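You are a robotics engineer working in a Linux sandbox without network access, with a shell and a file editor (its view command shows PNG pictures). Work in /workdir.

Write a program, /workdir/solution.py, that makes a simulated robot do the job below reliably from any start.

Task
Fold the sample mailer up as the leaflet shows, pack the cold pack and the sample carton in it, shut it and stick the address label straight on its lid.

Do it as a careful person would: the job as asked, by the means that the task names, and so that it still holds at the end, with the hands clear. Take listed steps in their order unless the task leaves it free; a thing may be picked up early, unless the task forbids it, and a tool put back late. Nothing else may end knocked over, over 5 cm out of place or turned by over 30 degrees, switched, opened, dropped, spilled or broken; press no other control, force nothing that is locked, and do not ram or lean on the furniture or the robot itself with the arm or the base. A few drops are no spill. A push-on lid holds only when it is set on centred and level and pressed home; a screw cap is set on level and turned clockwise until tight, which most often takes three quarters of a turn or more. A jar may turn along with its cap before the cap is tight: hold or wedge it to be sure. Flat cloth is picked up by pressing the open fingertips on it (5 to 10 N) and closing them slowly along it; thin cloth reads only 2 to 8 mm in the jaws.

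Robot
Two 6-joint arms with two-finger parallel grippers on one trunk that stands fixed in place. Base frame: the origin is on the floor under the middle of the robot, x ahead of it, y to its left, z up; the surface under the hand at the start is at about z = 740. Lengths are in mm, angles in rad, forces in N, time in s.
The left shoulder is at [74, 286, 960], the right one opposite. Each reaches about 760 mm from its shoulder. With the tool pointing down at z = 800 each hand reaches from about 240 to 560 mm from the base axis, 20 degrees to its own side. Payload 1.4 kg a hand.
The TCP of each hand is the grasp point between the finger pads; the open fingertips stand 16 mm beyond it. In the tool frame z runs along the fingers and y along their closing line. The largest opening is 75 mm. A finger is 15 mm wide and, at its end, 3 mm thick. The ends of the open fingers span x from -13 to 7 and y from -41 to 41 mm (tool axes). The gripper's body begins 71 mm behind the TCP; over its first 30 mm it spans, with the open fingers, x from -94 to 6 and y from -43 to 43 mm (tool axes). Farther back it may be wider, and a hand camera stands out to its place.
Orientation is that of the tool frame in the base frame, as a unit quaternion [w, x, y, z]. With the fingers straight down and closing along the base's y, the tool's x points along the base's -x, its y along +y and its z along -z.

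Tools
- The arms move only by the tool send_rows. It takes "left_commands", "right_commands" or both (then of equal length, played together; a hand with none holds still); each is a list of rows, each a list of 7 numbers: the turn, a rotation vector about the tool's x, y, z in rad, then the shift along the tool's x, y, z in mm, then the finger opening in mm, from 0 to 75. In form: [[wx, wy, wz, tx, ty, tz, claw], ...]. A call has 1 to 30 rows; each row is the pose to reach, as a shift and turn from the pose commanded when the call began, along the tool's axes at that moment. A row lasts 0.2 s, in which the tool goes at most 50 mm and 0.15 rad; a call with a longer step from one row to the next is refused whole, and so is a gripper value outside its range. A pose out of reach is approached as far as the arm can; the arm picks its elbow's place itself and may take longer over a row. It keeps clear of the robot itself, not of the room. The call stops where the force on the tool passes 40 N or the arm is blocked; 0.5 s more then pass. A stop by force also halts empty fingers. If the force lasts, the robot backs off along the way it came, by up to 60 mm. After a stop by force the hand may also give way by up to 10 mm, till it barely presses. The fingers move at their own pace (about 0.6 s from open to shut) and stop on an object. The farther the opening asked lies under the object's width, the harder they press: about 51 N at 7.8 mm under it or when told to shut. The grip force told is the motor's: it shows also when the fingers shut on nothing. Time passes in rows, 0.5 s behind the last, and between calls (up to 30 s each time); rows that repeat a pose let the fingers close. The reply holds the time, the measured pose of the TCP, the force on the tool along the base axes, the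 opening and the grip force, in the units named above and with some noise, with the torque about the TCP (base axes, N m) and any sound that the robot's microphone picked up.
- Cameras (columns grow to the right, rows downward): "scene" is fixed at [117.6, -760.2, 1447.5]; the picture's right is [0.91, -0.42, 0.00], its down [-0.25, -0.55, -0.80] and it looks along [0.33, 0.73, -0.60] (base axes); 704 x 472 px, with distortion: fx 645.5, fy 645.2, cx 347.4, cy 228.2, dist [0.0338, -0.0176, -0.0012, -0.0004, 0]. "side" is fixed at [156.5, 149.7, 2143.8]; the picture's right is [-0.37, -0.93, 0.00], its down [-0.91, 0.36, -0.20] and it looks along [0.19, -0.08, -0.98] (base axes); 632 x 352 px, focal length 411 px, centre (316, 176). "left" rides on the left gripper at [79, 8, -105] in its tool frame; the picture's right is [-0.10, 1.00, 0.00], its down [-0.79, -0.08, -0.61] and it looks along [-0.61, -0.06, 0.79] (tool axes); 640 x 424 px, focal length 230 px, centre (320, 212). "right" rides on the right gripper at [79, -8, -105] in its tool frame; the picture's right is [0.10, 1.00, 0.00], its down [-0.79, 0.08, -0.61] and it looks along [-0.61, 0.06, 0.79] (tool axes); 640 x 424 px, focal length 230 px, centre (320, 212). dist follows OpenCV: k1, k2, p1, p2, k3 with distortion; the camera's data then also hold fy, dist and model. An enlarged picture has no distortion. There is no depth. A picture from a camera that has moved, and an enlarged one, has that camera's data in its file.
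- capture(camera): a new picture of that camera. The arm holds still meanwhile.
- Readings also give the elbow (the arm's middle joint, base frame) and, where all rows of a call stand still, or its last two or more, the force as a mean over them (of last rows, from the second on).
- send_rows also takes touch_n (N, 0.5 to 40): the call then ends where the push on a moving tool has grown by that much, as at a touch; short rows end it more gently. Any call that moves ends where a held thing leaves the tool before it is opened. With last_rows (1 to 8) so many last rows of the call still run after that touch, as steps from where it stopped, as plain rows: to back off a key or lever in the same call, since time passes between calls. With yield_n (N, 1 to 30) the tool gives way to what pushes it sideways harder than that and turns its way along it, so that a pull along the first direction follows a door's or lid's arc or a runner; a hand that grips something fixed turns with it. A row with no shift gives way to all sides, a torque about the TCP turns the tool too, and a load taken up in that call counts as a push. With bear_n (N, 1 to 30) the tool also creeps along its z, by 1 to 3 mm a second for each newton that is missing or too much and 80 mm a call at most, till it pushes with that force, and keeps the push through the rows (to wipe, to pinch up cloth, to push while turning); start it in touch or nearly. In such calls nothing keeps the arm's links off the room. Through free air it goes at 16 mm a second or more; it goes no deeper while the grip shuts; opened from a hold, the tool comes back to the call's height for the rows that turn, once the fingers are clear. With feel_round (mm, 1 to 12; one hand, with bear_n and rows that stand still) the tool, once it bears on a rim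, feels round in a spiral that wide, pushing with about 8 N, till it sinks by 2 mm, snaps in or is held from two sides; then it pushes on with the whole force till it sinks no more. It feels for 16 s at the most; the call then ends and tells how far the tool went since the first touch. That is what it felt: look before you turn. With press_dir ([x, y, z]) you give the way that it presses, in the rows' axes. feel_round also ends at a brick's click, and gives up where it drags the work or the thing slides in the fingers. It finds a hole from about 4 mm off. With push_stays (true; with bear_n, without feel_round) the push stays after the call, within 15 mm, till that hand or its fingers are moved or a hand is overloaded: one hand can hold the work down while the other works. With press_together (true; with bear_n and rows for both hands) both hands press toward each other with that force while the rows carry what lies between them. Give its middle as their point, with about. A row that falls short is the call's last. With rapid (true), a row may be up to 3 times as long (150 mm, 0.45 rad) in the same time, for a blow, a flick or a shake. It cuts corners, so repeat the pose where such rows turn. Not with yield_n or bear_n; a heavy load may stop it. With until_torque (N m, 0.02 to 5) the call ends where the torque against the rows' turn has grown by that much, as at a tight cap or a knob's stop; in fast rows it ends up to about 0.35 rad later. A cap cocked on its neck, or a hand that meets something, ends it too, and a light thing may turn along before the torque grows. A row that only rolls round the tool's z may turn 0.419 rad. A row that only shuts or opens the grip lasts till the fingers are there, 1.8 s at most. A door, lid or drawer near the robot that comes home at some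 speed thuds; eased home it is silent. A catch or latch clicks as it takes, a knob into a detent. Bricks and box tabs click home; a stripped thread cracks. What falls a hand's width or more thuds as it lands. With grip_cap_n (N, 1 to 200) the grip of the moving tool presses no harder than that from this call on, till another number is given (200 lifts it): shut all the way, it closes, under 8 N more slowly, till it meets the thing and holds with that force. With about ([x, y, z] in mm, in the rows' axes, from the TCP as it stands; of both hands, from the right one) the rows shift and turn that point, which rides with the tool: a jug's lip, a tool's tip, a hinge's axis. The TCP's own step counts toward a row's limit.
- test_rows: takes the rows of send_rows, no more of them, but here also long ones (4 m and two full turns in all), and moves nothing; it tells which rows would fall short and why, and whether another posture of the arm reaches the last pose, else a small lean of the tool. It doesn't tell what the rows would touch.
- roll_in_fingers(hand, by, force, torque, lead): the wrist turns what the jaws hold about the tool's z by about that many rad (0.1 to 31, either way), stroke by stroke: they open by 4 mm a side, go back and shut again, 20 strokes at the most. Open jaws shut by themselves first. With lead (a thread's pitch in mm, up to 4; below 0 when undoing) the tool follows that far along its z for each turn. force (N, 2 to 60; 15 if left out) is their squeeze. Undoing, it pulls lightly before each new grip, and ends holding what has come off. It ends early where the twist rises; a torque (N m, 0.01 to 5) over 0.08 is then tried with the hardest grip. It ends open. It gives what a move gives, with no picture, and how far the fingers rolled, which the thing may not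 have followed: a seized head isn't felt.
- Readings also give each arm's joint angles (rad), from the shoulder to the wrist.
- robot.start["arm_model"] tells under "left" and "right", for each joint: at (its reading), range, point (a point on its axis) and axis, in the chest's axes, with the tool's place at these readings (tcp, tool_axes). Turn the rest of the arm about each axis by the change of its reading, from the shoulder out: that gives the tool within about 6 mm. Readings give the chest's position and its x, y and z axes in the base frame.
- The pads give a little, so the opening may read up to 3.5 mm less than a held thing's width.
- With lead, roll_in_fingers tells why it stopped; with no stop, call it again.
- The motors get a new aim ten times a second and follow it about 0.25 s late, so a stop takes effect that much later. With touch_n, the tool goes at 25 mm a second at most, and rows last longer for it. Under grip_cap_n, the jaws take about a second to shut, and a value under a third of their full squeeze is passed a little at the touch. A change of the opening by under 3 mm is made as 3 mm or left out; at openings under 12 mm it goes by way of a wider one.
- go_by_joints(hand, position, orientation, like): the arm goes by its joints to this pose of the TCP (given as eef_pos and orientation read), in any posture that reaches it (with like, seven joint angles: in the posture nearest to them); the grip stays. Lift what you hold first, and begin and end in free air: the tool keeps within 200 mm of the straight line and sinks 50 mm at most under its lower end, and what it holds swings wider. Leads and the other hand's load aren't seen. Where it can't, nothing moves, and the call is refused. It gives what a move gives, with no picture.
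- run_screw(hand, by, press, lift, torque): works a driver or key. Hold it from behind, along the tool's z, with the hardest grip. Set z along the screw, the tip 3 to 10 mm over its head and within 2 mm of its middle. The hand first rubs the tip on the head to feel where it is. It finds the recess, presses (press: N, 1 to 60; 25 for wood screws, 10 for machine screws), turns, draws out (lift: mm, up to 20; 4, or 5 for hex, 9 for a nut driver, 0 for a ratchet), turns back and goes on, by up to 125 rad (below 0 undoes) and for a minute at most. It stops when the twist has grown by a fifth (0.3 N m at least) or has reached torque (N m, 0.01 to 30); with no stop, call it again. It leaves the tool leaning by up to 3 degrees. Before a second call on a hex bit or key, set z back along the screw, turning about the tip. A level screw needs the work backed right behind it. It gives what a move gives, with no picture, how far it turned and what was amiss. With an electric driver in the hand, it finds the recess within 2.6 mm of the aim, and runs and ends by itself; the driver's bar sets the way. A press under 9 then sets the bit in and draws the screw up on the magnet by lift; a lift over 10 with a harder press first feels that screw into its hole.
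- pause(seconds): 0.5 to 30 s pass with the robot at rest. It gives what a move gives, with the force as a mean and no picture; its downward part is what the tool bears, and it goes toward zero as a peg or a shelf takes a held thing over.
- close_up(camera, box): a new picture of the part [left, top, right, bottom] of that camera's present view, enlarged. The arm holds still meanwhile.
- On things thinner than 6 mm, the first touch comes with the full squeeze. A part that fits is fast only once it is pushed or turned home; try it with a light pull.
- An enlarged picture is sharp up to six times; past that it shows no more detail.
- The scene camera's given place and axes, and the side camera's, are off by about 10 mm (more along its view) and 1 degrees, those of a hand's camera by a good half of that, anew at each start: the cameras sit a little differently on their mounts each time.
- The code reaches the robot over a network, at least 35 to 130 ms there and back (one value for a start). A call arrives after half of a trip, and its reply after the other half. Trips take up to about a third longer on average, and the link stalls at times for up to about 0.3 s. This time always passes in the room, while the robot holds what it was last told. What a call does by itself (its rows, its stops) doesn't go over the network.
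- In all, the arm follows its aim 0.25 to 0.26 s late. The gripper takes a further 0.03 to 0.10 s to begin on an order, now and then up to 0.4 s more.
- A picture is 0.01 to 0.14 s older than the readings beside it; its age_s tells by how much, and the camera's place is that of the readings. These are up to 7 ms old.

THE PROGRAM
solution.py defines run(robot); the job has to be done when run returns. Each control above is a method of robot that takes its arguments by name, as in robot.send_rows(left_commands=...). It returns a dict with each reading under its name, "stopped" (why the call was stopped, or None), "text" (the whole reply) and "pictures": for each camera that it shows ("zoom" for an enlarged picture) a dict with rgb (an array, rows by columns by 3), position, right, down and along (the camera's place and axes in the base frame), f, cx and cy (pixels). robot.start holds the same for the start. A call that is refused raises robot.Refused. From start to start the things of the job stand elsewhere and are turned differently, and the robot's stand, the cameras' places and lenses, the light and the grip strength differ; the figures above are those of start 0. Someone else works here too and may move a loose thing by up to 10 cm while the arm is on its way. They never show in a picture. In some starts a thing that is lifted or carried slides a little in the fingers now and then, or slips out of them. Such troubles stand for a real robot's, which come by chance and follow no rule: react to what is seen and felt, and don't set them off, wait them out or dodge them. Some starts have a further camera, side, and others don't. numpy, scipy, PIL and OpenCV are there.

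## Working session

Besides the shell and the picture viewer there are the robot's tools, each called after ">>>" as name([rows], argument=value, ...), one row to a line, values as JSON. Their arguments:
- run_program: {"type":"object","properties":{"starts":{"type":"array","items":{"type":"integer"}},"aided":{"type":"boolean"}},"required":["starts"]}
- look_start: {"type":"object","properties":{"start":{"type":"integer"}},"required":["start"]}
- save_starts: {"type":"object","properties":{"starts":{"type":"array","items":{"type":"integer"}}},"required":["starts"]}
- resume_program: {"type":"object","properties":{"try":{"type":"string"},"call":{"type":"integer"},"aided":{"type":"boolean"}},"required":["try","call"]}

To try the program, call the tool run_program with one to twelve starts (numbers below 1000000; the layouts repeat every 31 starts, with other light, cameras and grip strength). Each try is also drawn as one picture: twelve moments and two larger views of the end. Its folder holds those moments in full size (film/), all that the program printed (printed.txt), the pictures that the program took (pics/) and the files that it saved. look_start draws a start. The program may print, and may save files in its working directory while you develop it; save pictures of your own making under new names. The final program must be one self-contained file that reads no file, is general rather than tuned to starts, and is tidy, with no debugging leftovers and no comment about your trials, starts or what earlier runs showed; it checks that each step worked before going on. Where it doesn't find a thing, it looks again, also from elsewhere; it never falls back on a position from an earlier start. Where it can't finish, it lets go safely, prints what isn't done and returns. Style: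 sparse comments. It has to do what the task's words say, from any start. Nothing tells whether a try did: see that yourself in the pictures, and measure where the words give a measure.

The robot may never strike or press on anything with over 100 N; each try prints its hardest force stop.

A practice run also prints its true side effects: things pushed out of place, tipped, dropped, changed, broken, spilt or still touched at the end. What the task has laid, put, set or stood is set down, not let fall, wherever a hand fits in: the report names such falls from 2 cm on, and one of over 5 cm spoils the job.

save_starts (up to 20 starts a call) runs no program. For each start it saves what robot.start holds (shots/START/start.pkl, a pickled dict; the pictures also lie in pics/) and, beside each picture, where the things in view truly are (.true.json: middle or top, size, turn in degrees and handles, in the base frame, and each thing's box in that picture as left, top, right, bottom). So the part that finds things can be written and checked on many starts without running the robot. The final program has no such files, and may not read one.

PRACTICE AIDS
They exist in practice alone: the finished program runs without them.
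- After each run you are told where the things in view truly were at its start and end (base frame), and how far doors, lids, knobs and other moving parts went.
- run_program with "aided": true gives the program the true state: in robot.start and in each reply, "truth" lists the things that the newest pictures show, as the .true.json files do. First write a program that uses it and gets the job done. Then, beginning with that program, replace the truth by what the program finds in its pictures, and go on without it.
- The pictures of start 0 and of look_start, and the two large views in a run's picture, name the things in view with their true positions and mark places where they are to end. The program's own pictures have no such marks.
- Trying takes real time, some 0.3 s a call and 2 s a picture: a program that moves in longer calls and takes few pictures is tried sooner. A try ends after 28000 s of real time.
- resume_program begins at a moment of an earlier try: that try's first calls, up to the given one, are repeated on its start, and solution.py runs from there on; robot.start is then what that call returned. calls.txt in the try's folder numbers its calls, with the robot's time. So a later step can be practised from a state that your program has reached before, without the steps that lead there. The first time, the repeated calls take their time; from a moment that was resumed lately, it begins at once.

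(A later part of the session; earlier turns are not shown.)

```bash
cd /workdir && cat src/e_box.py src/f_room.py src/f_way.py
```

```text
# ---------------------------------------------------------------- the mailer

def mirrored(points, s):
    return np.array([(s * x, y) for x, y in points], float)


def whole(half):
    return np.array(half + [(-x, y) for x, y in half[::-1]], float)


EAR = [(85, 62), (136, 62), (140.4, 65.8), (140.4, 103.5), (115.1, 117.4), (85, 119.4)]
WING = [(76.7, 123.5), (86, 125.3), (94, 128.7), (104, 135.7), (114.2, 146.2), (123.8, 159.3), (131.8, 172.4),
        (131.8, 210.2), (76.7, 230)]
INNER = [(158.1, -56), (220.1, -52.8), (220.1, 52.8), (158.1, 56)]

# Each panel: its parent, a point of its crease, the way from the crease into it, its outline. All as they lie flat.
PANELS = {
    "floor": (None, (0, 0), (1, 0), rectangle(-88.2, 88.2, -59, 59)),
    "front": ("floor", (0, -59), (0, -1), whole([(86.3, -59), (86.3, -121.3)] + HALF[4:0:-1])),
    "back": ("floor", (0, 59), (0, 1), rectangle(-86.3, 86.3, 59, 122.2)),
    "lid": ("back", (0, 122.2), (0, 1), rectangle(-78, 78, 122.2, 236.8)),
    "tuck": ("lid", (0, 236.8), (0, 1), whole([(73, 236.8)] + HALF[-5:])),
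}
for hand_name, sign in (("left", -1), ("right", 1)):
    PANELS.update({
        hand_name + " front ear": ("front", (85 * sign, 0), (sign, 0), mirrored(EAR, sign) * (1, -1)),
        hand_name + " back ear": ("back", (85 * sign, 0), (sign, 0), mirrored(EAR, sign)),
        hand_name + " outer": ("floor", (88.2 * sign, 0), (sign, 0), mirrored(rectangle(88.2, 151.4, -60.3, 60.3), sign)),
        hand_name + " top": (hand_name + " outer", (151.4 * sign, 0), (sign, 0), mirrored(rectangle(151.4, 158.1, -56, 56), sign)),
        hand_name + " inner": (hand_name + " top", (158.1 * sign, 0), (sign, 0), mirrored(INNER, sign)),
        hand_name + " wing": ("lid", (76.7 * sign, 0), (sign, 0), mirrored(WING, sign)),
    })


def frame(panel, angles):
    """Where a panel's flat coordinates go, in the mailer's frame, with the creases at these angles."""
    parent, (x, y), (dx, dy), _ = PANELS[panel]
    if parent is None:
        return np.eye(4)
    R, P = rot(np.radians(angles.get(panel, 0)) * vec(dy, -dx, 0)), vec(x, y, CARD / 2)
    return frame(parent, angles) @ pose(R, P - R @ P)


def spot(panel, angles, x, y, z=CARD / 2):
    return tf(frame(panel, angles), (x, y, z))


def tool(point, heading=90.0, tilt=0.0, roll=0.0, lean=0.0):
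    """A tip pose in the mailer's frame, for the left hand.

    The fingers tilt so that they point toward heading, and lean to its left. With no roll the jaws close across that
    heading and the camera is underneath; roll turns the hand counterclockwise as seen from above.
    """
    return pose(rz(heading) @ ry(-tilt) @ rx(lean) @ rz(roll) @ DOWN, point)


def for_hand(hand, T):
    """The left hand's pose, or its mirror image for the right hand."""
    return T if hand == "left" else np.diag([-1.0, 1, 1, 1]) @ T @ np.diag([1.0, -1, 1, 1])


@functools.cache
def hull(gap, depth=0):
    """Points on the hand, in the tip frame, from that far behind the tip on."""
    points = [(x, s * (gap / 2 + thick), -d) for d in range(depth, 88, 8) for s in (-1, 1) for thick in (0, 3 + 0.2 * d)
              for x in np.linspace(7, -13 - 0.75 * max(0, d - 25), 2 + d // 25)]
    points += [(x, y, z) for x in np.linspace(-94, 6, 5) for y in np.linspace(-52, 52, 5) for z in (-87, -117)]
    points += [(35 * np.cos(a) - 44, 35 * np.sin(a), z) for a in np.arange(8) * np.pi / 4 for z in range(-130, -231, -25)]
    points += [(x, 0, -125) for x in (20, 40)] + [(79 + x, y, z - 121) for x in (-16, 16) for y in (-20, 20) for z in (-16, 12)]
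    return np.array(points, float)


# ---------------------------------------------------------------- the room

class Block:
    """An upright box on the table: its pose, its half sizes, its height."""

    def __init__(self, place, half, height):
        self.place, self.half, self.height = place, vec(*half), height

    def beside(self, P):
        """Level distances of points from it, negative inside."""
        d = abs((P[..., :2] - self.place[:2, 3]) @ self.place[:2, :2]) - self.half
        return np.linalg.norm(np.maximum(d, 0), axis=-1) + np.minimum(d.max(-1), 0)

    def solid(self):
        return solid(self.place, (*-self.half, -100), (*self.half, self.height))


class Room:
    """What the hands and the blank have to keep clear of."""

    def __init__(self):
        self.blocks = {"feeder": Block(flat(500, -340, 0), (270, 280), 80), "leaflet": Block(flat(800, 0, 0), (160, 500), 260)}
        self.edge, self.overhang, self.under = flat(250, 0, 0), [], None

    def inland(self, P):
        return (P - self.edge[:2, 3]) @ self.edge[:2, 0]

    def solids(self, but=None):
        return TRUNK + self.overhang + [block.solid() for name, block in self.blocks.items() if name != but]


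# ---------------------------------------------------------------- pushing the flat blank

CENTRE, SPREAD = vec(0, 58), 150.0
# Seats for a fingertip in the outline: the place, the open side, how far off it a push may point.
SEATS = [((0, -117), -90, 55), ((0, 298), 90, 10)] + [
    ((s * x, y), 90 + s * (side - 90), cone) for s in (-1, 1) for (x, y), side, cone in (
        ((147, -66), -45, 55), ((147, 66), 45, 55), ((103, 126), 20, 80), ((80, 238), 35, 45), ((200, -60), -90, 10),
        ((200, 60), 90, 10), ((226, 0), 0, 10), ((79, 262), 0, 10), ((138, 192), 0, 10), ((70, -127), -90, 10))]
RIM = edge_points([OUTLINE], 22, 4)[0]


def carried(states, points):
    """Points of the blank for states (x, y, yaw in rad)."""
    c, s = np.cos(states[..., 2:]), np.sin(states[..., 2:])
    return np.stack([states[..., :1] + c * points[..., 0] - s * points[..., 1],
                     states[..., 1:2] + s * points[..., 0] + c * points[..., 1]], -1)


def strokes():
    """Every push: its seat, the seat's open side, and the blank's path in its own frame."""
    seats, sides, paths = [], [], []
    for point, side, cone in SEATS:
        for off in np.linspace(-cone, cone, 3 + 2 * int(cone / 20)):
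            f, r = rz(side + 180 + off)[:2, 0], np.subtract(point, CENTRE)
            w = (r[0] * f[1] - r[1] * f[0]) / SPREAD ** 2 + 1e-7
            pole = CENTRE + vec(-f[1], f[0]) / w
            speed = abs(w) * np.linalg.norm(point - pole)
            for length in (10, 20, 35, 60, 100, 160, 240)[:7 if cone > 10 else 5]:
                a = np.linspace(0, 1, 7) * length * w / speed
                turned = carried(np.c_[0 * a, 0 * a, a], pole[None])[:, 0]
                seats.append(point), sides.append(rz(side)[:2, 0]), paths.append(np.c_[pole - turned, a])
    return np.array(seats, float), np.array(sides), np.array(paths)


def plan_strokes(room, M, goal, depth=5, width=30):
    """First strokes of the best ways found to push the blank from M to goal, the best one first."""
    seats, sides, paths = strokes()
    target = vec(*tf(goal, (*CENTRE, 0))[:2], np.radians(yaw_of(goal)))

    def crowding(states):
        rim = carried(states, RIM)
        total = np.maximum(0, 55 - room.inland(carried(states, CENTRE[None])[..., 0, :])) / 10
        for block in room.blocks.values():
            total = total + np.maximum(0, 14 - block.beside(rim).min(-1)) / (10 if block.height > 40 else 25)
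        return total

    def remainder(states):
        away = np.linalg.norm(carried(states, CENTRE[None])[..., 0, :] - target[:2], axis=-1)
        off = np.hypot(away, 150 * wrap(states[..., 2] - target[2], 2 * np.pi))
        return off / 60 + 1.5 * np.clip((off - 6) / 10, 0, 1)

    states, spent, first = vec(*M[:2, 3], np.radians(yaw_of(M)))[None], np.zeros(1), None
    least = np.full(len(paths), np.inf)
    for _ in range(depth):
        ways = np.concatenate([carried(states[:, None], paths[None, ..., :2]), (states[:, None, None, 2] + paths[..., 2])[..., None]], -1)
        tips = np.concatenate([carried(ways[:, :, 0], (seats + 24 * sides)[None, :, None]),
                               carried(ways[:, :, ::2], seats[None, :, None, None])[..., 0, :]], 2)
        reach = np.min([np.maximum(abs(np.linalg.norm(tips - shoulder(h)[:2], axis=-1) - 380).max(-1), 110) for h in HANDS], 0)
        fit = (reach < 190) & (room.inland(tips).min(-1) > 14) & (tips[..., 0].min(-1) > 228)
        for block in room.blocks.values():
            fit &= block.beside(tips).min(-1) > (50 if block.height > 40 else 24)
        node, stroke = np.nonzero(fit)
        ends = ways[node, stroke, -1]
        cost = spent[node] + 0.6 + (reach[node, stroke] - 110) / 200
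        kept = np.argsort(cost + remainder(ends))[:25 * width]
        node, stroke, ends, cost = node[kept], stroke[kept], ends[kept], cost[kept]
        cost += np.maximum(0, crowding(ways[node, stroke, 2::2]).max(-1) - 0.9 * crowding(states)[node])
        origin = stroke if first is None else first[node]
        np.minimum.at(least, origin, cost + remainder(ends))
        order = np.argsort(cost + remainder(ends))
        cells = np.round(ends[order] / (25, 25, 0.15))
        kept = order[np.sort(np.unique(cells, axis=0, return_index=True)[1])[:width]]
        states, spent, first = ends[kept], cost[kept], origin[kept]
    return [(seats[k], sides[k], paths[k]) for k in np.argsort(least)[:12] if np.isfinite(least[k])]


def reaching(hand, point, roll):
    """A tip pose at a point near the table, leaning outward as far as its distance asks."""
    d = point[:2] - shoulder(hand)[:2]
    return tool(point, np.degrees(np.arctan2(d[1], d[0])), np.clip((np.linalg.norm(d) - 370) / 5, 0, 42), roll)


def stroke_poses(room, M, seat, side, path):
    """The hand that suits a stroke best and its poses: above, down, seated, along. None if neither can."""
    points = [(*(seat + 24 * side), 70), (*(seat + 24 * side), -1)] + [(*p, -1) for p in carried(path, seat[None])[:, 0]]
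    options = []
    for hand in HANDS:
        for roll in range(-90, 91, 30):
            poses = [reaching(hand, p, roll) @ shift(3 * abs(roll) / 90, 0, 0) for p in tf(M, points)]
            if inverse(hand, poses[1]) is not None:
                options.append((ease(hand, poses, room.solids(), hull(0)) - abs(roll) / 900 - np.linalg.norm(poses[4][:3, 3] - shoulder(hand)) / 2000, hand, poses))
    return max((o for o in options if o[0] > -0.15), key=lambda o: o[0], default=(0, None, None))[1:]


def overlook(solids, hand, point, height=130):
    """A pose from which the hand's camera sees the point well, or None where there is no room for one."""
    d = point[:2] - shoulder(hand)[:2]
    options = [(-9, None)]
    for pitch in range(0, 46, 9):
        for turn in (0, -25, 25, -50, 50):
            T = tool((0, 0, 0), np.degrees(np.arctan2(d[1], d[0])) + turn, pitch)
            C = T @ camera_mount(hand)
            gaze = C[:3, 2] - 0.25 * C[:3, 1]
            T[:3, 3] = point + vec(0, 0, height) - (C[:3, 3] - gaze * (height + C[2, 3]) / gaze[2]) * (1, 1, 0)
            if margin(hand, T) > 0.05 and distances(body(hand, inverse(hand, T), hull(60)), solids) > 25:
                options.append((ease(hand, [T], solids, hull(60)) - pitch / 150 - abs(turn) / 200, T))
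    return best(options)[1]


# ---------------------------------------------------------------- ways through free air

def solid(T, low, high):
    """A box between two corners in the frame T: the inverse of its middle's pose, and its half sizes."""
    low, high = vec(*low), vec(*high)
    return inv(T @ shift(*(low + high) / 2)), abs(high - low) / 2


BEAM = solid(np.eye(4), (-75, -436, 805), (170, 436, 865))
TRUNK = [BEAM] + [solid(shift(*shoulder(hand)), (-62, -62, -100), (62, 62, 50)) for hand in HANDS]
TABLETOP = solid(np.eye(4), (0, -900, 600), (1200, 900, TABLE))


def mailer_solids(M, angles):
    return [solid(M @ frame(name, angles), (*outline.min(0), 0), (*outline.max(0), CARD)) for name, (*_, outline) in PANELS.items()]


def body(hand, q, points):
    """Points of the tip frame, and some on the wrist and forearm, in the base frame."""
    frames = links(hand, q)[0]
    wrist = [(x, y, z) for x in (230, 325) for y in (-38, 38) for z in (220, 290, 360)]
    forearm = [(x, y, z) for x in range(50, 250, 45) for y in (-35, 35) for z in (290, 360)]
    return np.vstack([tf(frames[-1] @ pose(DOWN, (221, 0, 67.7)), points), tf(frames[3], wrist), tf(frames[2], forearm)])


def distances(points, solids):
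    """For each cloud of points, its least distance from the boxes, negative inside."""
    least = np.full(points.shape[:-2], np.inf)
    for F, half in solids:
        d = abs(tf(F, points)) - half
        least = np.minimum(least, (np.linalg.norm(np.maximum(d, 0), axis=-1) + np.minimum(d.max(-1), 0)).min(-1))
    return least


def ease(hand, poses, solids, points):
    """1 where the joints and these points of the hand have ample room in all poses, under 0 where they have none."""
    joints = (min(margin(hand, T) for T in poses) - 0.05) / 0.3
    return joints if joints < 0 else min(1, joints, distances(np.array([tf(T, points) for T in poses]), solids).min() / 25)


def plan_way(hand, A, B, solids, gap, load=None):
    """Poses to swing through from A to B that leave room to the solids, B the last."""
    points = hull(gap) if load is None else np.vstack([hull(gap), load])
    rng = np.random.default_rng(1)
    a, b = posture(hand, A), posture(hand, B)
    vias = [shift(dx, 0, dz) @ T @ shift(0, 0, -back) for T in (A, B) for dx, dz, back in (
        (0, 0, 40), (0, 0, 90), (0, 40, 0), (0, 100, 0), (0, 180, 0), (-70, 40, 0), (0, 60, 60))]
    vias += [shift(*rng.normal((-20, 60 * SIDE[hand], 70), 80)) @ between(A, B, rng.uniform()) for _ in range(70)]
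    nodes = np.array([a, b] + [inverse(hand, T) for T in vias + [park(hand)] if margin(hand, T) > 0.08])
    room = distances(np.array([body(hand, q, points) for q in nodes]), solids)
    kept = np.r_[0, 1, 2 + np.flatnonzero(room[2:] > min(20, room[:2].min() + 5))]
    nodes, room = nodes[kept], np.minimum(room[kept], 28)
    tips = np.array([forward(hand, q)[:3, 3] for q in nodes])
    cost = np.maximum(np.linalg.norm(tips - tips[:, None], axis=-1), 250 * abs(nodes - nodes[:, None]).max(-1)) + 30
    checked = set()
    while True:
        before = dijkstra(cost, indices=0, return_predecessors=True)[1]
        way = [1]
        while way[0] != 0:
            way.insert(0, before[way[0]])
        fresh = [(i, j) for i, j in zip(way, way[1:]) if (i, j) not in checked]
        if not fresh or len(checked) > 500:
            return [forward(hand, nodes[i]) for i in way[1:]]
        for i, j in fresh:
            s = np.linspace(0, 1, int(cost[i, j] / 18) + 2)
            left = distances(np.array([body(hand, nodes[i] + t * (nodes[j] - nodes[i]), points) for t in s]), solids)
            wanted = np.minimum(28, 0.15 * cost[i, j] * np.minimum(s, 1 - s) + np.where(s < 0.5, room[i], room[j]) - 3)
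            cost[i, j] = cost[j, i] = cost[i, j] + 3 * np.sum(np.maximum(0, wanted - left) ** 2)
            checked |= {(i, j), (j, i)}
```

```bash
cd /workdir && cat src/g_bench.py
```

```text
# ---------------------------------------------------------------- working on the mailer

# N mm a degree that the creases take while they spring.
STIFF = {"front": 5.5, "back": 5.5, "lid": 4.7, "tuck": 4.4, "ear": 1.7, "outer": 3.5, "top": 3.5, "inner": 3.5, "wing": 3.2}
FINGER = np.array([(x, s * (3 + 0.2 * d), -d) for d in range(0, 50, 2) for s in (-1, 1) for x in (7, 0, -8 - 0.2 * d)], float)


def insisting(failure, tries=3):
    """Makes a step that tells whether it has worked be repeated until it has."""
    def wrap_step(step):
        @functools.wraps(step)
        def repeated(*args):
            for _ in range(tries):
                with contextlib.suppress(Miss):
                    if step(*args):
                        return
            raise Trouble(failure)
        return repeated
    return wrap_step


def other(hand):
    return HANDS[hand == "left"]


def hinged(y, angle):
    return about((0, y, 0), rx(angle))


def against(panel, angles, x, y, *attitude):
    """The pose in which the shut fingers touch the panel's outer face at this place."""
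    T = tool(spot(panel, angles, x, y, 0), *attitude)
    F = frame(panel, angles)
    points, outline = tf(inv(F) @ T, FINGER), PANELS[panel][3].astype(np.float32)
    depth = max([z for x, y, z in points if cv2.pointPolygonTest(outline, (x, y), False) >= 0], default=0)
    return shift(*(-depth * F[:3, 2])) @ T


class Bench:
    """Moves given in the mailer's frame for the left hand; the right hand makes their mirror image."""

    def __init__(self, robot):
        self.rig, self.room = Rig(robot), Room()
        self.M, self.angles = None, dict.fromkeys(CREASES, 0.0)
        self.survey, self.things = Survey(self.rig), {}
        self.stages, self.sites, self.swept, self.stage = None, None, None, 0
        self.watching, self.pull, self.fetching = set(), 2.0, False

    def moment(self, crease, angle):
        """What it takes to bend a crease this far from where it rests."""
        return STIFF[crease.split()[-1]] * max(0, min(angle - self.angles[crease], 0.443 * angle + 5))

    def bent(self, crease, angle):
        """Notes the set that a crease keeps after being bent this far."""
        self.angles[crease] = max(self.angles[crease], 0.557 * (angle - 9))

    def axes(self, hand):
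        return self.M[:3, :3] * (SIDE[hand], 1, 1)

    def place(self, hand, T):
        return self.M @ for_hand(hand, T)

    def tip(self, hand):
        return for_hand(hand, inv(self.M) @ self.rig.tip(hand))

    def goal(self, hand):
        return for_hand(hand, inv(self.M) @ self.rig.arms[hand].goal)

    def gap(self, hand):
        return self.rig.arms[hand].gap

    def pinches(self, hand):
        """Whether the shut fingers have card between them."""
        return self.rig.arms[hand].claw == 0 and 1 < self.gap(hand) < 12

    def do(self, hand, legs, free=False, braced=False, **options):
        """Follows legs; when braced, the other hand pushes back as it holds the mailer."""
        legs = [(None if T is None else self.place(hand, T), step, self.axes(hand) @ force, claw, hold)
                for T, step, force, claw, hold in legs]
        return self.rig.follow(hand, legs, free, other(hand) if braced else None, **options)

    def solids(self, hand, but=None):
        """All that this hand has to keep clear of."""
        return [TABLETOP] + self.room.solids(but) + mailer_solids(self.M, self.angles) + self.rig.arms[other(hand)].solids()

    def carry(self, hand, T, load=None, claw=None):
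        """Takes the hand through free air to a pose given in the base frame; tells whether it has got there."""
        arm, idle, self.watching = self.rig.arms[hand], self.watching - {hand}, set()
        for watcher in idle:
            self.travel(watcher, park(watcher))
        if arm.astray:
            with contextlib.suppress(self.rig.robot.Refused):
                self.rig.jump(hand, arm.goal)
        gap = round(max(arm.gap, claw or 0))
        way = plan_way(hand, arm.goal, T, self.solids(hand), gap, load)
        done = self.rig.follow(hand, [to(P, 0, claw=claw) for P in way] + [to()], free=True)
        if abs(arm.command - arm.q).max() > 0.07:
            arm.goal, arm.astray, done = arm.true(), True, False
        return done

    def travel(self, hand, T, claw=None):
        there = max(apart(T, self.rig.arms[hand].goal)) < 0.01 and claw in (None, self.rig.arms[hand].claw)
        if not (there or self.carry(hand, T, claw=claw) or self.carry(hand, T, claw=claw)):
            raise Trouble(f"the {hand} hand was stopped on its way")

    def held(self):
        return any(arm.force.any() or self.pinches(hand) for hand, arm in self.rig.arms.items())

    def lies_still(self):
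        """Whether the cameras, as they now stand, show the mailer where it was."""
        M, _, share = fit_mailer(self.pictures(35), self.M, self.angles, ())
        distance, turn = apart(M, self.M)
        return share > 0.52 and distance < 5 and turn < 0.045

    def approach(self, hand, claw, start, *legs):
        """Travels to a pose in the mailer's frame, makes sure that the mailer is still there, and goes on in free air."""
        for last in (False, True):
            if not self.held():
                fetch(self, 35)
            self.travel(hand, self.place(hand, start), claw)
            if last or self.held() or self.lies_still():
                break
            self.look([hand])
        if not self.do(hand, legs, free=True) or apart(self.tip(hand), self.goal(hand))[0] > 12:
            self.do(hand, [to(leg[0], 12) for leg in legs[-2::-1] if leg[0] is not None] + [to(start, 15)])
            self.look([hand])
            raise Miss(f"something is in the {hand} hand's way")

    def eased(self, hand):
        """Legs that take the push off."""
        return [to(force=self.axes(hand).T @ self.rig.arms[hand].force * 0.4), to()]

    @insisting("the mailer could not be held down")
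    def hold(self, hand, T, force):
        """Sets the shut fingers down at T and bears on it."""
        self.lift_off(hand)
        self.approach(hand, 0, raised(T, 45), to(raised(T, 12), 20))
        return self.do(hand, [to(T, 4), to(force=-force / 2 * UP), to(force=-force * UP, hold=1)])

    def lift_off(self, hand, height=30):
        if self.rig.arms[hand].force.any():
            self.do(hand, self.eased(hand) + [to(raised(self.goal(hand), height), 12)])

    def let_go(self, hand, claw=30, distance=75):
        self.do(hand, self.eased(hand) + [to(claw=claw, hold=3), to(backed(self.goal(hand), distance), 12)], grip_cap_n=200)

    def sweep(self, hand, stages, step=5):
        """Follows stages of (pose, panel axes, push in those axes), adding what the push falls short."""
        extra = np.zeros(3)
        for stage in stages:
            self.do(hand, [to(T, step, R @ (push + extra)) for T, R, push in stage], braced=True)
            _, R, push = stage[-1]
            short = R.T @ self.axes(hand).T @ self.rig.shortfall(hand)
            extra = np.clip(extra + 0.8 * short, (-2, -2, -0.6 * push[2]), (2, 2, 2 + 0.6 * push[2]))

    def next_stage(self):
        self.stage += 1

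    def off_site(self, within):
        distance, turn = apart(self.M, self.sites[self.stage])
        return max(distance, 180 * turn) > within

    def shove(self, hand, press=12):
        """Takes the mailer to its site with the hand that grips it; tells whether the hand still has it."""
        site = self.sites[self.stage]
        for _ in range(2):
            if self.off_site(9) and self.pinches(hand):
                self.travel(other(hand), park(other(hand)))
                grip = pose(self.goal(hand)[:3, :3], self.tip(hand)[:3, 3])
                there = for_hand(hand, inv(self.M) @ site @ for_hand(hand, grip))
                self.do(hand, self.eased(hand) + [to(raised(grip, 5), 3), to(raised(there, 5), 7, hold=1)])
                self.M = site if self.pinches(hand) else between(self.M, site, 0.5)
                if self.pinches(hand):
                    self.rig.settle(hand, 2)
                    self.do(hand, [to(there, 3, hold=1), to(force=-press * UP, hold=1)])
                    self.look([other(hand)])
        return self.pinches(hand)

    def move_on(self, hand, take, press=12):
        """Brings the mailer to the site of the next stage. Where it slips from the hand, it is taken anew."""
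        self.next_stage()
        for _ in range(3):
            if self.shove(hand, press):
                return self.do(hand, [to(force=-press * UP, hold=1)])
            self.let_go(hand, 38)
            self.look(HANDS, "front")
            take(self, hand)
        raise Trouble("the mailer slips from the fingers")

    def lookout(self, hand, headings=(15, 30, 0, 45)):
        """Takes the hand to where its camera sees the mailer from the side and above."""
        options = []
        for k, heading in enumerate(headings):
            for back, height in ((105, 215), (140, 200), (70, 250), (200, 190)):
                T = self.place(hand, shift(0, 20, 0) @ pose(rz(heading)) @ tool((-back, 0, height), 0, 22))
                options.append((ease(hand, [T], self.solids(hand), hull(60)) - k / 30 - abs(back - 105) / 700, T))
        T, watching, self.watching = best(options)[1], self.watching, set()
        if apart(T, self.rig.arms[hand].goal)[0] > 30:
            self.travel(hand, T, 60)
        self.watching = watching | {hand}

    def pictures(self, room):
        points = np.vstack([mailer_points(self.M, self.angles) + d for d in room * np.vstack([np.eye(3), -np.eye(3)[:2]])])
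        return [view for view in (self.rig.zoom(name, points) for name in (*HANDS, *self.rig.mounts)) if view]

    def look(self, hands, *loose):
        """Finds the mailer's place and angles anew; the hands named are free to go and look.

        With no hand free, unclear pictures leave all as it was expected.
        """
        for far, headings in ((False, (15, 30, 0, 45)), (True, (15, 30, 0, 45)), (True, (60, 75, 45))):
            for hand in hands:
                self.lookout(hand, headings)
            M, angles, share = fit_mailer(self.pictures(130 if far else 35), self.M, self.angles, loose, far)
            if share > 0.52:
                self.M, self.angles = M, angles
            if share > 0.52 or not hands:
                return
        raise Trouble("the mailer does not lie as expected")


class StandIn:
    """A rig that moves nothing, on which all goes well, and which notes the poses asked of it."""

    def __init__(self):
        self.arms, self.poses, self.heard = {hand: Arm(hand) for hand in HANDS}, [], ""
        for hand, arm in self.arms.items():
            arm.goal = park(hand)

    def follow(self, hand, legs, *_, **__):
        arm = self.arms[hand]
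        for T, _, force, claw, _ in legs:
            arm.goal, arm.claw = arm.goal if T is None else T, arm.claw if claw is None else claw
            arm.force, arm.gap, self.heard = force, max(arm.claw, CARD), "click"
            if not any(h == hand and max(apart(P, arm.goal) * vec(1, 100)) < 14 for h, P, _ in self.poses):
                self.poses.append((hand, arm.goal, round(arm.claw)))
        return True

    def tip(self, hand):
        return self.arms[hand].goal

    def shortfall(self, hand):
        return np.zeros(3)

    def settle(self, *_):
        pass

    def wait(self, _):
        pass


class Rehearsal(Bench):
    """Goes through the folding without the robot, to learn the poses of each stage and the room that it takes."""

    def __init__(self, steps):
        self.rig, self.M, self.angles, self.stage = StandIn(), np.eye(4), dict.fromkeys(CREASES, 0.0), 0
        self.stages, self.fetching = [(self.rig.poses, mailer_points(self.M, self.angles))], False
        for step in steps:
            step(self)

    def next_stage(self):
        self.rig.poses = [(hand, arm.goal, round(arm.claw)) for hand, arm in self.rig.arms.items() if arm.force.any()]
        self.stages.append((self.rig.poses, mailer_points(self.M, self.angles)))

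    def off_site(self, _):
        return False

    def shove(self, *_):
        return True

    def lies_still(self):
        return True

    def travel(self, hand, T, claw=None):
        self.rig.follow(hand, [to(T, claw=claw)])

    def lookout(self, *_):
        pass

    def look(self, *_):
        pass
```

```bash
cd /workdir && cat src/h_setup.py
```

```text
# ---------------------------------------------------------------- making ready

LABEL, GOODS = "address label", ("cold pack", "sample carton")


def calibrate(b, count):
    """Measures arms and cameras on the blank where it lies; tells whether it has lain still meanwhile."""
    b.survey.moved(b.M)
    b.survey.add_fixed()
    for hand in HANDS:
        b.survey.tour(hand, count, b.solids(hand))
        b.travel(hand, park(hand))
    b.survey.add_fixed()
    if not b.survey.solve():
        return False
    b.M = b.survey.blank()
    return True


def views_of_table(b):
    views = [b.rig.look(name) for name in b.rig.mounts]
    for hand in HANDS:
        b.travel(hand, aimed((300, 130 * SIDE[hand], 910), -75 * SIDE[hand], 10), 60)
        views.append(b.rig.look(hand))
        b.travel(hand, park(hand))
    return views


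@insisting("the flat mailer could not be found")
def find_mailer(b):
    b.M = search_blank(b.rig.lenses.values() if b.M is None else views_of_table(b))[1]
    return calibrate(b, 6)


def note(b, name, T):
    _, length, width, height = THINGS[name]
    place = flat(*T[:2, 3], wrap(yaw_of(T) + 90, 180) - 90)
    b.things[name] = raised(place, height)
    if name == LABEL:
        b.room.blocks["feeder"] = Block(place @ shift(0, 61, 0), (60, 59), height)
        b.room.overhang = [solid(b.things[name], (-47, -24, -3), (47, 22, 3))]
        b.room.under = solid(b.things[name], (-47, -24, -height), (47, 22, 0))
    else:
        b.room.blocks[name] = Block(place, (length / 2, width / 2), 2 * height)


def likely_places(b, hand, name, views):
    """Where to look for a thing: where it was last seen, round that, where other pictures show it, then all over."""
    if name in b.things:
        last = b.things[name][:2, 3]
        yield from (last + out * unit(last - shoulder(hand)[:2]) for out in (0, -80, 80))
        b.travel(hand, park(hand))
        views = [b.rig.look(camera) for camera in b.rig.mounts]
    yield from (T[:2, 3] for T in (sighting(view, name) for view in views) if T is not None)
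    yield from (vec(x, y * SIDE[hand]) for y in (330, 500, 160, 0) for x in (300, 450, 600))


def find(b, name, views=()):
    """Finds a loose thing and measures its pose from close by."""
    hand = "right" if name == LABEL else "left"
    for place in likely_places(b, hand, name, views):
        for _ in range(3):
            above = overlook(b.solids(hand), hand, vec(*place, TABLE + THINGS[name][3]), 110)
            if above is None:
                break
            b.travel(hand, above, 60)
            T = sighting(b.rig.look(hand), name)
            if T is None:
                break
            if np.linalg.norm(T[:2, 3] - place) < 45:
                return note(b, name, T)
            place = T[:2, 3]
    raise Trouble(f"the {name} could not be found")


def survey_room(b):
    for hand in HANDS:
        b.rig.jump(hand, park(hand))
    find_mailer(b)
    views = views_of_table(b)
    clear, edge = find_leaflet(views)
    if clear > 0.15:
        b.room.blocks["leaflet"] = Block(edge @ shift(150, 0, 0), (150, 240), 260)
    clear, edge = find_table_edge(views)
    if clear > 0.1:
        b.room.edge = edge
    find(b, LABEL, views)
    b.travel("right", park("right"))
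    for name in GOODS:
        find(b, name, views)


def rate_site(room, poses, mailer, M):
    """About 1 where the joints, the arms and the mailer all have ample room with the mailer at M, under 0 where not."""
    joints = (min(margin(hand, M @ T) for hand, T, _ in poses) - 0.05) / 0.25
    if joints < 0:
        return joints - 2
    arms = np.vstack([body(hand, inverse(hand, M @ T), hull(claw)) for hand, T, claw in poses])
    fixed = room.overhang + [block.solid() for name, block in room.blocks.items() if name not in GOODS]
    rates = np.minimum(1, [joints, distances(arms, fixed) / 28, distances(arms, TRUNK) / 25,
                           distances(mailer, fixed + [room.under]) / 18 + 0.2, room.inland(tf(M, (0, -85, 0))[:2]) / 20])
    return rates.min() + rates.mean() / 3 - abs(yaw_of(M) + 90) / 200


def slid(mailer, before, after):
    return np.vstack([tf(between(before, after, s), mailer) for s in (0.33, 0.67, 1)])


def note_swept(b):
    """Notes what hands and mailer will sweep over near the table."""
    swept = []
    for (poses, mailer), before, site in zip(b.stages, b.sites[:1] + b.sites, b.sites):
        swept += [slid(mailer, before, site)] + [tf(site @ T, hull(claw)) for _, T, claw in poses]
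    b.swept = np.vstack([points[points[:, 2] < TABLE + 32] for points in swept])


def best_site(rate):
    """The place that is rated highest, and its rating: a coarse search, then a climb from the best few."""
    grid = [flat(x, y, yaw) for x in range(350, 441, 30) for y in range(-60, 221, 40) for yaw in (-100, -90, -80)]
    tops = sorted(((rate(M), M) for M in grid), key=lambda option: -option[0])[:3]
    for size in (1, 1, 0.5, 0.5):
        steps = size * np.vstack([np.eye(3), -np.eye(3)]) * (15, 20, 6)
        tops = [best([(score, M)] + [(rate(P), P) for P in (flat(*(*M[:2, 3], yaw_of(M)) + step) for step in steps)]) for score, M in tops]
    return best(tops)


def choose_sites(b):
    """Finds the best place for each stage of the job."""
    b.stages = Rehearsal([raise_walls, fold_ears, roll_sides, reach_inside, fold_flaps, shut_lid]).stages

    def rate(k, before, M):
        return rate_site(b.room, b.stages[k][0], slid(b.stages[k][1], before, M), M) - apart(before, M)[0] / 1500

    b.sites = 2 * [best_site(lambda M: min(rate(0, M, M), rate(1, M, M)) + 0.2 * np.clip(rate(2, M, M), 0, 1))[1]]
    for k in range(2, len(b.stages)):
        here = b.sites[-1]
        b.sites.append(best([(rate(k, here, here) + 0.1, here), best_site(lambda M: rate(k, here, M))])[1])
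    note_swept(b)


GRIP = tool((3, 0, -6), 0, 29)


def grasp(b, T, solids):
    """How easy the better grasp of a thing at T is, and the thing's pose turned to suit it."""
    turned = [T @ pose(rz(flip)) for flip in (0, 180)]
    return best((ease("left", [P @ GRIP, raised(P @ GRIP, 60)], solids, hull(75, 24)), P) for P in turned)


def free_spot(b, name):
    """The best move of a thing, in a straight line over the table, to where it is out of the way and easy to grasp."""
    T, block = b.things[name], b.room.blocks[name]
    rim = np.pad(edge_points([rectangle(-1, 1, -1, 1) * block.half], 10)[0], ((0, 0), (0, 1)))
    others = [beside for key, beside in b.room.blocks.items() if key != name]
    blank, options = mailer_points(b.M, b.angles), []
    for x in range(280, 640, 20):
        for y in np.arange(max(520, *(b.things[good][1, 3] for good in GOODS)), 180, -20):
            move = shift(x - T[0, 3], y - T[1, 3], 0)
            way = [Block(between(block.place, move @ block.place, s), block.half, 0) for s in np.linspace(0.2, 1, 9)]
            rims = np.array([tf(step.place, rim) for step in way])
            passing = min(*(beside.beside(rims).min() for beside in others), *(step.beside(blank).min() for step in way))
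            room = min(beside.beside(rims[-1]).min() for beside in others)
            if b.room.inland(rims[-1, :, :2]).min() > 15:
                options.append((200 * min(0.6, grasp(b, move @ T, b.room.solids(name))[0]) + 6 * min(passing, 15) + 2 * min(room, 40)
                                + 5 * min(way[-1].beside(b.swept).min(), 30) - np.linalg.norm(move[:3, 3]) / 8, move))
    return best(options)[1]


def slide(b, name, move):
    """Slides a thing over the table with the fingertips on its top."""
    top = b.things[name][:3, 3] + THINGS[name][3] * UP
    poses = [reaching("left", top + s * move[:3, 3], 0) for s in np.linspace(0, 1, 5)]
    push = (0.35 * unit(move[:3, 3]) - UP) * (12 if name == "cold pack" else 6)
    b.travel("left", raised(poses[0], 45), 0)
    b.rig.follow("left", [to(raised(poses[0], 10), 15, hold=2)], free=True)
    b.rig.follow("left", [to(poses[0], 4), to(force=push * UP, hold=1), *[to(P, 8, push) for P in poses[1:]],
                          to(force=-2 * UP), to(), to(raised(poses[-1], 40), 15)])
    note(b, name, move @ b.things[name])
    find(b, name)


def well_placed(b, name):
    return b.room.blocks[name].beside(b.swept).min() > 14 and grasp(b, b.things[name], b.room.solids(name))[0] > 0.25


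def clear_goods(b):
    """Slides the goods out of the way of the folding, and to where the hand can take them."""
    for name in 3 * sorted(GOODS, key=lambda good: -b.things[good][1, 3]):
        if not well_placed(b, name):
            move = free_spot(b, name)
            if np.linalg.norm(move[:3, 3]) > 12:
                slide(b, name, move)


@insisting("the flat mailer was lost from sight")
def locate_blank(b, hand):
    above = overlook(b.solids(hand), hand, tf(b.M, (0, 30, 0)))
    b.travel(hand, park(hand) if above is None else above, 60)
    view = b.rig.look(hand)
    found = find_blank(view, b.M)
    b.M = levelled(view.pose @ found[0]) if found else search_blank(views_of_table(b))[1]
    return found is not None


def drag(b, hand, poses):
    """Draws the fingertip along the table, pulling as hard as that takes."""
    for A, B in zip(poses, poses[1:]):
        way = unit((B - A)[:3, 3])
        for _ in range(4):
            b.rig.follow(hand, [to(B, 9, b.pull * way - 2.5 * UP)])
            b.pull = np.clip(b.pull + 0.8 * b.rig.shortfall(hand) @ way, 0.5, 8)
            if (B - b.rig.tip(hand))[:3, 3] @ way < (2 if B is poses[-1] else 8):
                break


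def push_blank(b):
    """Makes the first stroke of the best way to the site."""
    for seat, side, path in plan_strokes(b.room, b.M, b.sites[1]):
        hand, poses = stroke_poses(b.room, b.M, seat, side, path)
        if hand:
            break
    else:
        raise Trouble("the flat mailer cannot be pushed into place")
    b.travel(other(hand), park(other(hand)))
    b.travel(hand, poses[0], 0)
    b.rig.follow(hand, [to(raised(poses[1], 14), 20), to(poses[1], 5)], free=True)
    b.M = b.M @ flat(*path[-1, :2], np.degrees(path[-1, 2]), 0)
    b.rig.follow(hand, [to(force=-3.5 * UP)])
    drag(b, hand, poses[1:])
    clear = shift(*8 * b.M[:3, :2] @ side) @ poses[-1]
    b.rig.follow(hand, [to(clear, 8), to(raised(clear, 60), 20)])
    locate_blank(b, hand)


def on_site(b, within):
    distance, turn = apart(b.M, b.sites[1])
    return distance < within and 160 * turn < within


def push_to_site(b):
    locate_blank(b, "left")
    for within in range(10, 40, 2):
        if not on_site(b, within):
            push_blank(b)
    b.sites[0] = b.M


@insisting("the flat mailer does not come into place", 4)
def place_blank(b):
    clear_goods(b)
    push_to_site(b)
    if not on_site(b, 45):
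        return False
    note_swept(b)
    for name in GOODS:
        find(b, name)
    clear_goods(b)
    b.travel("left", park("left"))
    return calibrate(b, 2) and on_site(b, 50)
```

```bash
cd /workdir && cat src/i_fold.py
```

```text
# ---------------------------------------------------------------- folding

LIFTED = "left back ear"
BLANK_HOLD = tool((-40, 80, CARD), 42, 31)
FLOOR_HOLD = tool((-58, -25, CARD), 20, 40, -30)


def ear_grip(front=0.0, back=0.0):
    """The left hand's grip on the back ear, with the creases before it at these angles."""
    return hinged(-59, front) @ frame(LIFTED, {LIFTED: 32, "back": back}) @ tool((-99, 92, CARD / 2), -5, 90, 90)


def lift_ear(b):
    """Walks the ear up by its edge, so that a finger fits under it."""
    def edge(angle, out, up=0):
        return raised(tool(spot(LIFTED, {LIFTED: angle}, -140.4 - out, 84, 0), 0, 8, 90), up)

    def inward(angle):
        return 6 * frame(LIFTED, {LIFTED: angle})[:3, 0]

    down = -2.5 * UP
    b.approach("left", 0, edge(0, 16, 50), to(edge(0, 16, 15), 20), to(edge(0, 16, -1), 5), to(force=down))
    b.do("left", [to(edge(0, 2, -1), 4, down + (2.5, 0, 0)), to(force=down + (4.5, 0, 0)), to(force=inward(0) + down / 2, hold=1),
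                  to(force=inward(0)), *[to(edge(k, 2), 3, inward(k)) for k in (9, 18, 27, 36, 45)],
                  to(edge(45, 8), 8), to(edge(45, 22), 10), to(edge(22, 28, 20), 20)], braced=True)
    b.bent(LIFTED, 24)


@insisting("the back ear could not be gripped", 4)
def take_ear(b, hand="left"):
    if b.angles[LIFTED] < 12:
        if not b.held():
            b.hold("right", BLANK_HOLD, 18)
        lift_ear(b)
        b.look([hand], LIFTED)
    grip = ear_grip()
    wide = shift(*12 * grip[:3, 1] * np.sign(grip[2, 1])) @ grip
    b.approach("left", 34, shift(-62, 0, 25) @ wide, to(shift(-58, 0, 0) @ wide, 10), to(wide, 8))
    b.do("left", [to(grip, 4, claw=0, hold=3)])
    if b.pinches("left"):
        b.angles[LIFTED] = 32
        b.lift_off("right")
        return True
    b.let_go("left", 34, 60)
    b.look(["left"], LIFTED)
    return False


@insisting("the front wall does not stay up")
def crease_front(b):
    """Holds the front wall down and swings the rest of the blank up about its crease."""
    def lifted(k):
        return ear_grip(front=k), rx(k), (b.moment("front", k) + 40 * np.cos(np.radians(k))) / 151 * UP

    if not b.pinches("left"):
        b.let_go("left", 34, 60)
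        take_ear(b)
    b.hold("right", tool((-20, -88, CARD), 30, 32, -30), 12)
    b.sweep("left", [[lifted(k) for k in ks] for ks in ((10, 20, 30), (40, 50, 60), (70, 78))], 12)
    b.bent("front", 78)
    b.do("left", [to(ear_grip(front=k), 15) for k in (68, 58, 48, 38)])
    held = b.goal("right")
    b.do("right", b.eased("right") + [to(hinged(-59, -15) @ backed(held, 20), 8), to(raised(backed(held, 60), 30), 20)])
    b.do("left", [to(ear_grip(front=k), 12) for k in (28, 18, 8, 0)])
    b.look(["right"], "front")
    return b.angles["front"] > 22


@insisting("the back wall does not lift")
def lever_back(b):
    """Levers the back wall up by its ear, so that a finger fits under it."""
    def levered(k):
        return ear_grip(back=k), rx(k), 0.8 * b.moment("back", k) / 34 * UP

    if not b.pinches("left"):
        take_ear(b)
    b.hold("right", FLOOR_HOLD, 18)
    b.sweep("left", [[levered(15), levered(30)], [levered(44)]], 3)
    b.bent("back", 44)
    rest = ear_grip(back=b.angles["back"])
    b.do("left", [to(rest, 4), to(claw=24, hold=2), to(backed(rest, 50), 10)], braced=True)
    b.angles[LIFTED] = 17
    b.look(["left"], "back", LIFTED)
    return b.angles["back"] > 10


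def back_push(b, angle, drag=None):
    """The stage of a sweep that has the back wall at this angle."""
    y, slope = np.interp(angle, (55, 114), (122, 118)), np.interp(angle, (35, 48, 90, 114, 158), (24, 19, 19, 25, 37))
    drag = np.interp(angle, (45, 80, 124, 140, 158), (0, 0.3, 0.35, 0.3, 0.15)) if drag is None else drag
    force = (b.moment("back", angle) + 35 * np.cos(np.radians(angle)) + 56 * max(0, angle - 135)) / (y - 59)
    return against("back" if y < 122 else "lid", {"back": angle}, -66, y, 5, 90 - slope, 90), rx(angle), force * vec(0, -drag, 1)


def behind_back(b, angle):
    return shift(0, 15, 0) @ back_push(b, angle - 4)[0]


def release_back(b, angle):
    """Lets the back wall spring back from this angle."""
    b.bent("back", angle + 2)
    clear = behind_back(b, b.angles["back"] - 6)
    easing = [back_push(b, k, 0.2) for k in np.arange(angle - 13, b.angles["back"], -14)]
    b.do("left", [to(T, 10, R @ push) for T, R, push in easing]
         + [to(clear, 8), to(shift(-120, 0, 0) @ clear, 20), to(shift(-140, 0, 60) @ clear, 30)], braced=True)
    b.lift_off("right", 70)
    b.look(HANDS, "back", "lid", "left back ear", "right back ear")


@insisting("the back wall does not come up")
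def raise_back(b):
    """Slips a finger under the back wall and bends that over until the lid nears the holding hand."""
    def under(x, z):
        return tool((x, 122, z), 5, 63, 90)

    if not b.rig.arms["right"].force.any():
        b.hold("right", FLOOR_HOLD, 18)
    b.approach("left", 0, under(-175, 30), to(under(-150, 4), 10), to(under(-115, 4), 8))
    b.do("left", [to(under(-85, 4), 6, (1, 0, 0.3)), to(under(-64, 7), 5, (1.5, 0, 1))])
    b.sweep("left", [[back_push(b, k) for k in ks] for ks in ((35,), (45, 55), (68, 80), (92, 104), (114,), (114,))])
    release_back(b, 114)
    return b.angles["back"] > 42


@insisting("the back wall does not stay up")
def crease_back(b):
    """Bends the back wall on and keeps it there until it takes a set, with the mailer held beside the lid's way."""
    fetch(b, 18)
    rest = min(75, b.angles["back"])
    start = behind_back(b, rest)
    b.hold("right", tool((-184, 0, CARD), 45, 18, 45), 25)
    b.approach("left", 0, shift(-120, 0, 0) @ start, to(start, 12))
    b.sweep("left", [[back_push(b, k) for k in ks] for ks in ((rest + 5, (rest + 90) / 2, 85), (100, 112), (124, 134), (142, 147), (151,), (151,))])
    b.rig.wait(30)
    b.bent("back", 168)
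    release_back(b, 151)
    return b.angles["back"] > 78


def front_grip(angle):
    return hinged(-59, 90 - angle) @ tool((-42, -59, 33), 0, 36)


@insisting("the front wall could not be gripped")
def take_front(b, hand):
    """Grips the front wall, stands it upright and holds the mailer down by it."""
    grip = front_grip(max(68, b.angles["front"]))
    around = pose(grip[:3, :3], spot("front", b.angles, -42, -93, CARD))
    around = around @ shift(0, -np.interp(b.angles["front"], (45, 75), (17, 0)) * np.sign(around[1, 1]), 0)
    b.approach(hand, 38, backed(around, 80), to(backed(around, 40), 15), to(around, 8))
    b.do(hand, [to(grip, 4, -4 * UP, claw=0, hold=4)])
    if b.pinches(hand):
        b.do(hand, [to(front_grip(90.5), 4, -6 * UP, hold=2)])
        b.angles["front"] = 90
        return True
    b.let_go(hand, 38)
    b.look([hand], "front")
    return False


def fetch(b, within):
    """Brings an open mailer that no hand holds to its site, if it lies farther off than this."""
    if b.fetching or b.angles["lid"] > 45 or not b.off_site(within):
        return
    b.fetching = True
    if b.angles["front"] < 15:
        push_to_site(b)
    else:
        front, grip = b.angles["front"], front_grip(80)
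        hand = best((ease(h, [M @ for_hand(h, grip) for M in (b.M, b.sites[b.stage])], b.room.solids(), hull(38)) + 0.1 * SIDE[h], h) for h in HANDS)[1]
        take_front(b, hand)
        b.shove(hand, 6)
        b.do(hand, [to(front_grip(max(68, front)), 4, -3 * UP)])
        b.let_go(hand, 38)
        b.angles["front"] = front
        b.look(HANDS, "front")
    b.fetching = False


def raise_walls(b):
    b.hold("right", BLANK_HOLD, 18)
    b.look(["left"])
    lift_ear(b)
    take_ear(b)
    b.move_on("left", take_ear, 0)
    crease_front(b)
    lever_back(b)
    raise_back(b)
    b.next_stage()
    crease_back(b)
    take_front(b, "left")
    b.look(["right"], "front")


@insisting("an ear does not stay in")
def fold_ear(b, hand, wall):
    """Presses an ear flat against its wall, twice, so that it springs back to a right angle."""
    ear, model = f"{hand} {wall} ear", f"left {wall} ear"
    end = 172 if wall == "back" else 166

    def pushed(k, share=1.0):
        angles = {**b.angles, model: k}
        if wall == "back":
            y, attitude = np.interp(k, (90, 140), (72, 66)), (np.interp(k, (0, 90, 165), (0, 30, 45)), 55, 75)
        else:
            y, attitude = -76, (np.interp(k, (0, 90, 165), (-10, 15, 6)), 45, 85)
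        return against(model, angles, -127, y, *attitude), frame(model, angles)[:3, :3], share * b.moment(ear, k) / 42 * vec(0.2, 0, 1)

    start = pushed(min(0, b.angles[ear]) - 22)[0]
    b.approach(hand, 0, raised(backed(start, 60), 30), to(backed(start, 40), 20), to(start, 10))
    strokes = (0, 20, 40), (60, 80, 100), (120, 140), (155, end), (end, 145, 130, 145, 160, end), (end,)
    b.sweep(hand, [[pushed(k) for k in ks] for ks in strokes], 8)
    back = [pushed(*stage) for stage in ((145, 0.4), (120, 0.2), (95, 0), (70, 0))]
    b.do(hand, [to(T, 12, R @ push) for T, R, push in back] + [to(raised(backed(back[-1][0], 50), 30), 20)], braced=True)
    b.bent(ear, end - 4)
    if wall == "back":
        b.angles["back"] = min(b.angles["back"], 70)
    b.look([hand], ear)
    return b.angles[ear] > 78


@insisting("the back wall leans out too far")
def stand_back(b, hand):
    """Draws the back wall upright again by its ear, which turns in a light grip."""
    def grip(angle):
        return tool(spot(LIFTED, {"back": angle, LIFTED: 90}, -122, 76), 0, 0, 90, 40)

    start = grip(b.angles["back"])
    b.approach(hand, 32, backed(start, 95), to(backed(start, 45), 15), to(start, 7, hold=1))
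    b.do(hand, [to(claw=0, hold=8)], grip_cap_n=8)
    if b.pinches(hand):
        b.do(hand, [to(grip(k), 3, rx(k) @ vec(0, -0.9, 0.4) * (k - 55) / 6, hold=2 * (k == 91)) for k in (77, 84, 91) if k > b.angles["back"]], braced=True)
        b.angles["back"] = 86
    b.let_go(hand, 32, 95)
    b.look([hand], f"{hand} back ear")
    return b.angles["back"] > 79


def fold_ears(b):
    """Each hand folds the ears on its side while the other one holds the front wall."""
    for hand in ("right", "left"):
        b.move_on(other(hand), take_front)
        for wall in ("back", "front"):
            fold_ear(b, hand, wall)
        if hand == "right":
            take_front(b, "right")
            b.let_go("left", 38)
            b.look(["left"])


def wall_grip(z, gap=9.4, tilt=0):
    """The hand astride a side wall, its outer finger on the outer face."""
    return tool((gap / 2 - 89.8, -12, z), 0, tilt, 90, 19)


@insisting("a side wall could not be gripped")
def take_wall(b, hand):
    b.approach(hand, 30, backed(wall_grip(18), 80), to(wall_grip(18), 8))
    b.do(hand, [to(claw=0, hold=4), to(force=-10 * UP, hold=1)])
    if b.pinches(hand):
        return True
    b.let_go(hand)
    b.look([hand])
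    return False


def seat_tabs(b, hand):
    """Draws the inner wall down in a light grip until its tabs click into the floor."""
    for grip, push in ((7, 14), (7, 14), (10, 19), (12, 22)):
        b.do(hand, [to(claw=0, hold=7)], grip_cap_n=grip)
        b.do(hand, [to(wall_grip(12), 2, -0.85 * push * UP, hold=1), to(wall_grip(6), 2, -push * UP, hold=2)])
        if "click" in b.rig.heard:
            break
        b.do(hand, [to(force=-3 * UP), to(claw=17, hold=3), to(wall_grip(22), 4, hold=1)], grip_cap_n=200)
        b.do(hand, [to(claw=0, hold=5)])
    b.do(hand, [to(force=-10 * UP, claw=0, hold=4)], grip_cap_n=200)
    return "click" in b.rig.heard


def press_top(b, hand):
    b.hold(hand, tool((-82.5, -2, 67), 0, 0, 0, 12), 25)
    b.lift_off(hand)


@insisting("a side wall does not lock")
def roll_side(b, hand):
    """Raises the outer wall, rolls the inner one in over the ears and keeps hold of both."""
    outer, top, inner = (f"{hand} {part}" for part in ("outer", "top", "inner"))

    def pushed(up, over, tilt, gap=0, s=25, pull=0.0):
        angles = {"left outer": up, "left top": over / 2, "left inner": over / 2}
        place = ("left inner", angles, -158.1 - s, -12)
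        T = against(*place, 0, tilt, 90, 19) if up + over < 190 else tool(spot(*place, 0), 0, tilt, 90, 19)
        force = max(b.moment(top, over / 2) / (s + 3), b.moment(outer, up) / (s + 3 + 63 * np.cos(np.radians(over))) if over < 30 else 0)
        return shift(*-gap / 2 * T[:3, 1] * np.sign(T[0, 1])) @ T, frame("left inner", angles)[:3, :3], force * vec(-pull, 0, 1)

    if b.angles["back"] < (84 if hand == "left" else 76):
        stand_back(b, hand)
    holder, under = other(hand), tool((-195, -12, 6), 0, 46, 90, 19)
    held = b.goal(holder)
    b.travel(hand, b.place(hand, shift(-40, 0, 45) @ under), 0)
    b.do(holder, [to(force=-4 * UP), to(about((-88, 0, 0), ry(-8)) @ held, 5, hold=1)])
    b.do(hand, [to(shift(-38, 0, 0) @ under, 12), to(under, 8)], free=True)
    b.do(holder, [to(held, 5), to(force=-12 * UP, hold=1)])
    b.angles[outer] = 6
    b.look([], outer)
    b.sweep(hand, [[pushed(20, 3, 46, s=40), pushed(35, 6, 45, s=40), pushed(50, 14, 45, s=30)], [pushed(65, 24, 44), pushed(80, 40, 40)]], 8)
    T, R, push = pushed(80, 40, 40, 44)
    b.do(hand, [to(between(b.goal(hand), T, i / 4), 8, R @ push, claw=11 * i) for i in (1, 2, 3, 4)])
    b.sweep(hand, [[pushed(88, 62, 34, 44, pull=0.2), pushed(90, 90, 26, 44, pull=0.3)], [pushed(90, 110, 20, 44, 28, 0.2), pushed(90, 128, 14, 44, 32)]], 7)
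    b.do(hand, [to(wall_grip(28, 44, 6), 4, -3 * UP), to(wall_grip(18, 44), 4, -2 * UP, hold=1)])
    b.rig.heard = ""
    for _ in range(3):
        if b.do(hand, [to(wall_grip(18, gap), 3, claw=gap) for gap in (36, 28, 20) if gap < b.gap(hand)] + [to(wall_grip(18), 3, claw=0, hold=4)]):
            break
    b.angles.update({outer: 90, top: 86, inner: 94, f"{hand} front ear": 90, f"{hand} back ear": 90})
    if seat_tabs(b, hand):
        return True
    b.let_go(hand, 44, 100)
    b.look([hand], outer, top, inner)
    if b.angles[outer] < 80:
        return False
    press_top(b, hand)
    take_wall(b, hand)
    return True


def roll_sides(b):
    roll_side(b, "left")
    b.let_go("right", 38)
    b.look(["right"], "right front ear", "right back ear")
    b.move_on("left", take_wall)
    roll_side(b, "right")
    b.let_go("right")
    b.move_on("left", take_wall)
    b.let_go("left")
    b.look(HANDS, "lid")
    for hand in HANDS:
        press_top(b, hand)
        b.lookout(hand)
    b.look(HANDS, "lid", "left outer", "right outer")
    if min(b.angles[wall] for wall in ("front", "back", "left outer", "right outer")) < 80:
        raise Trouble("the walls have sprung open")
```

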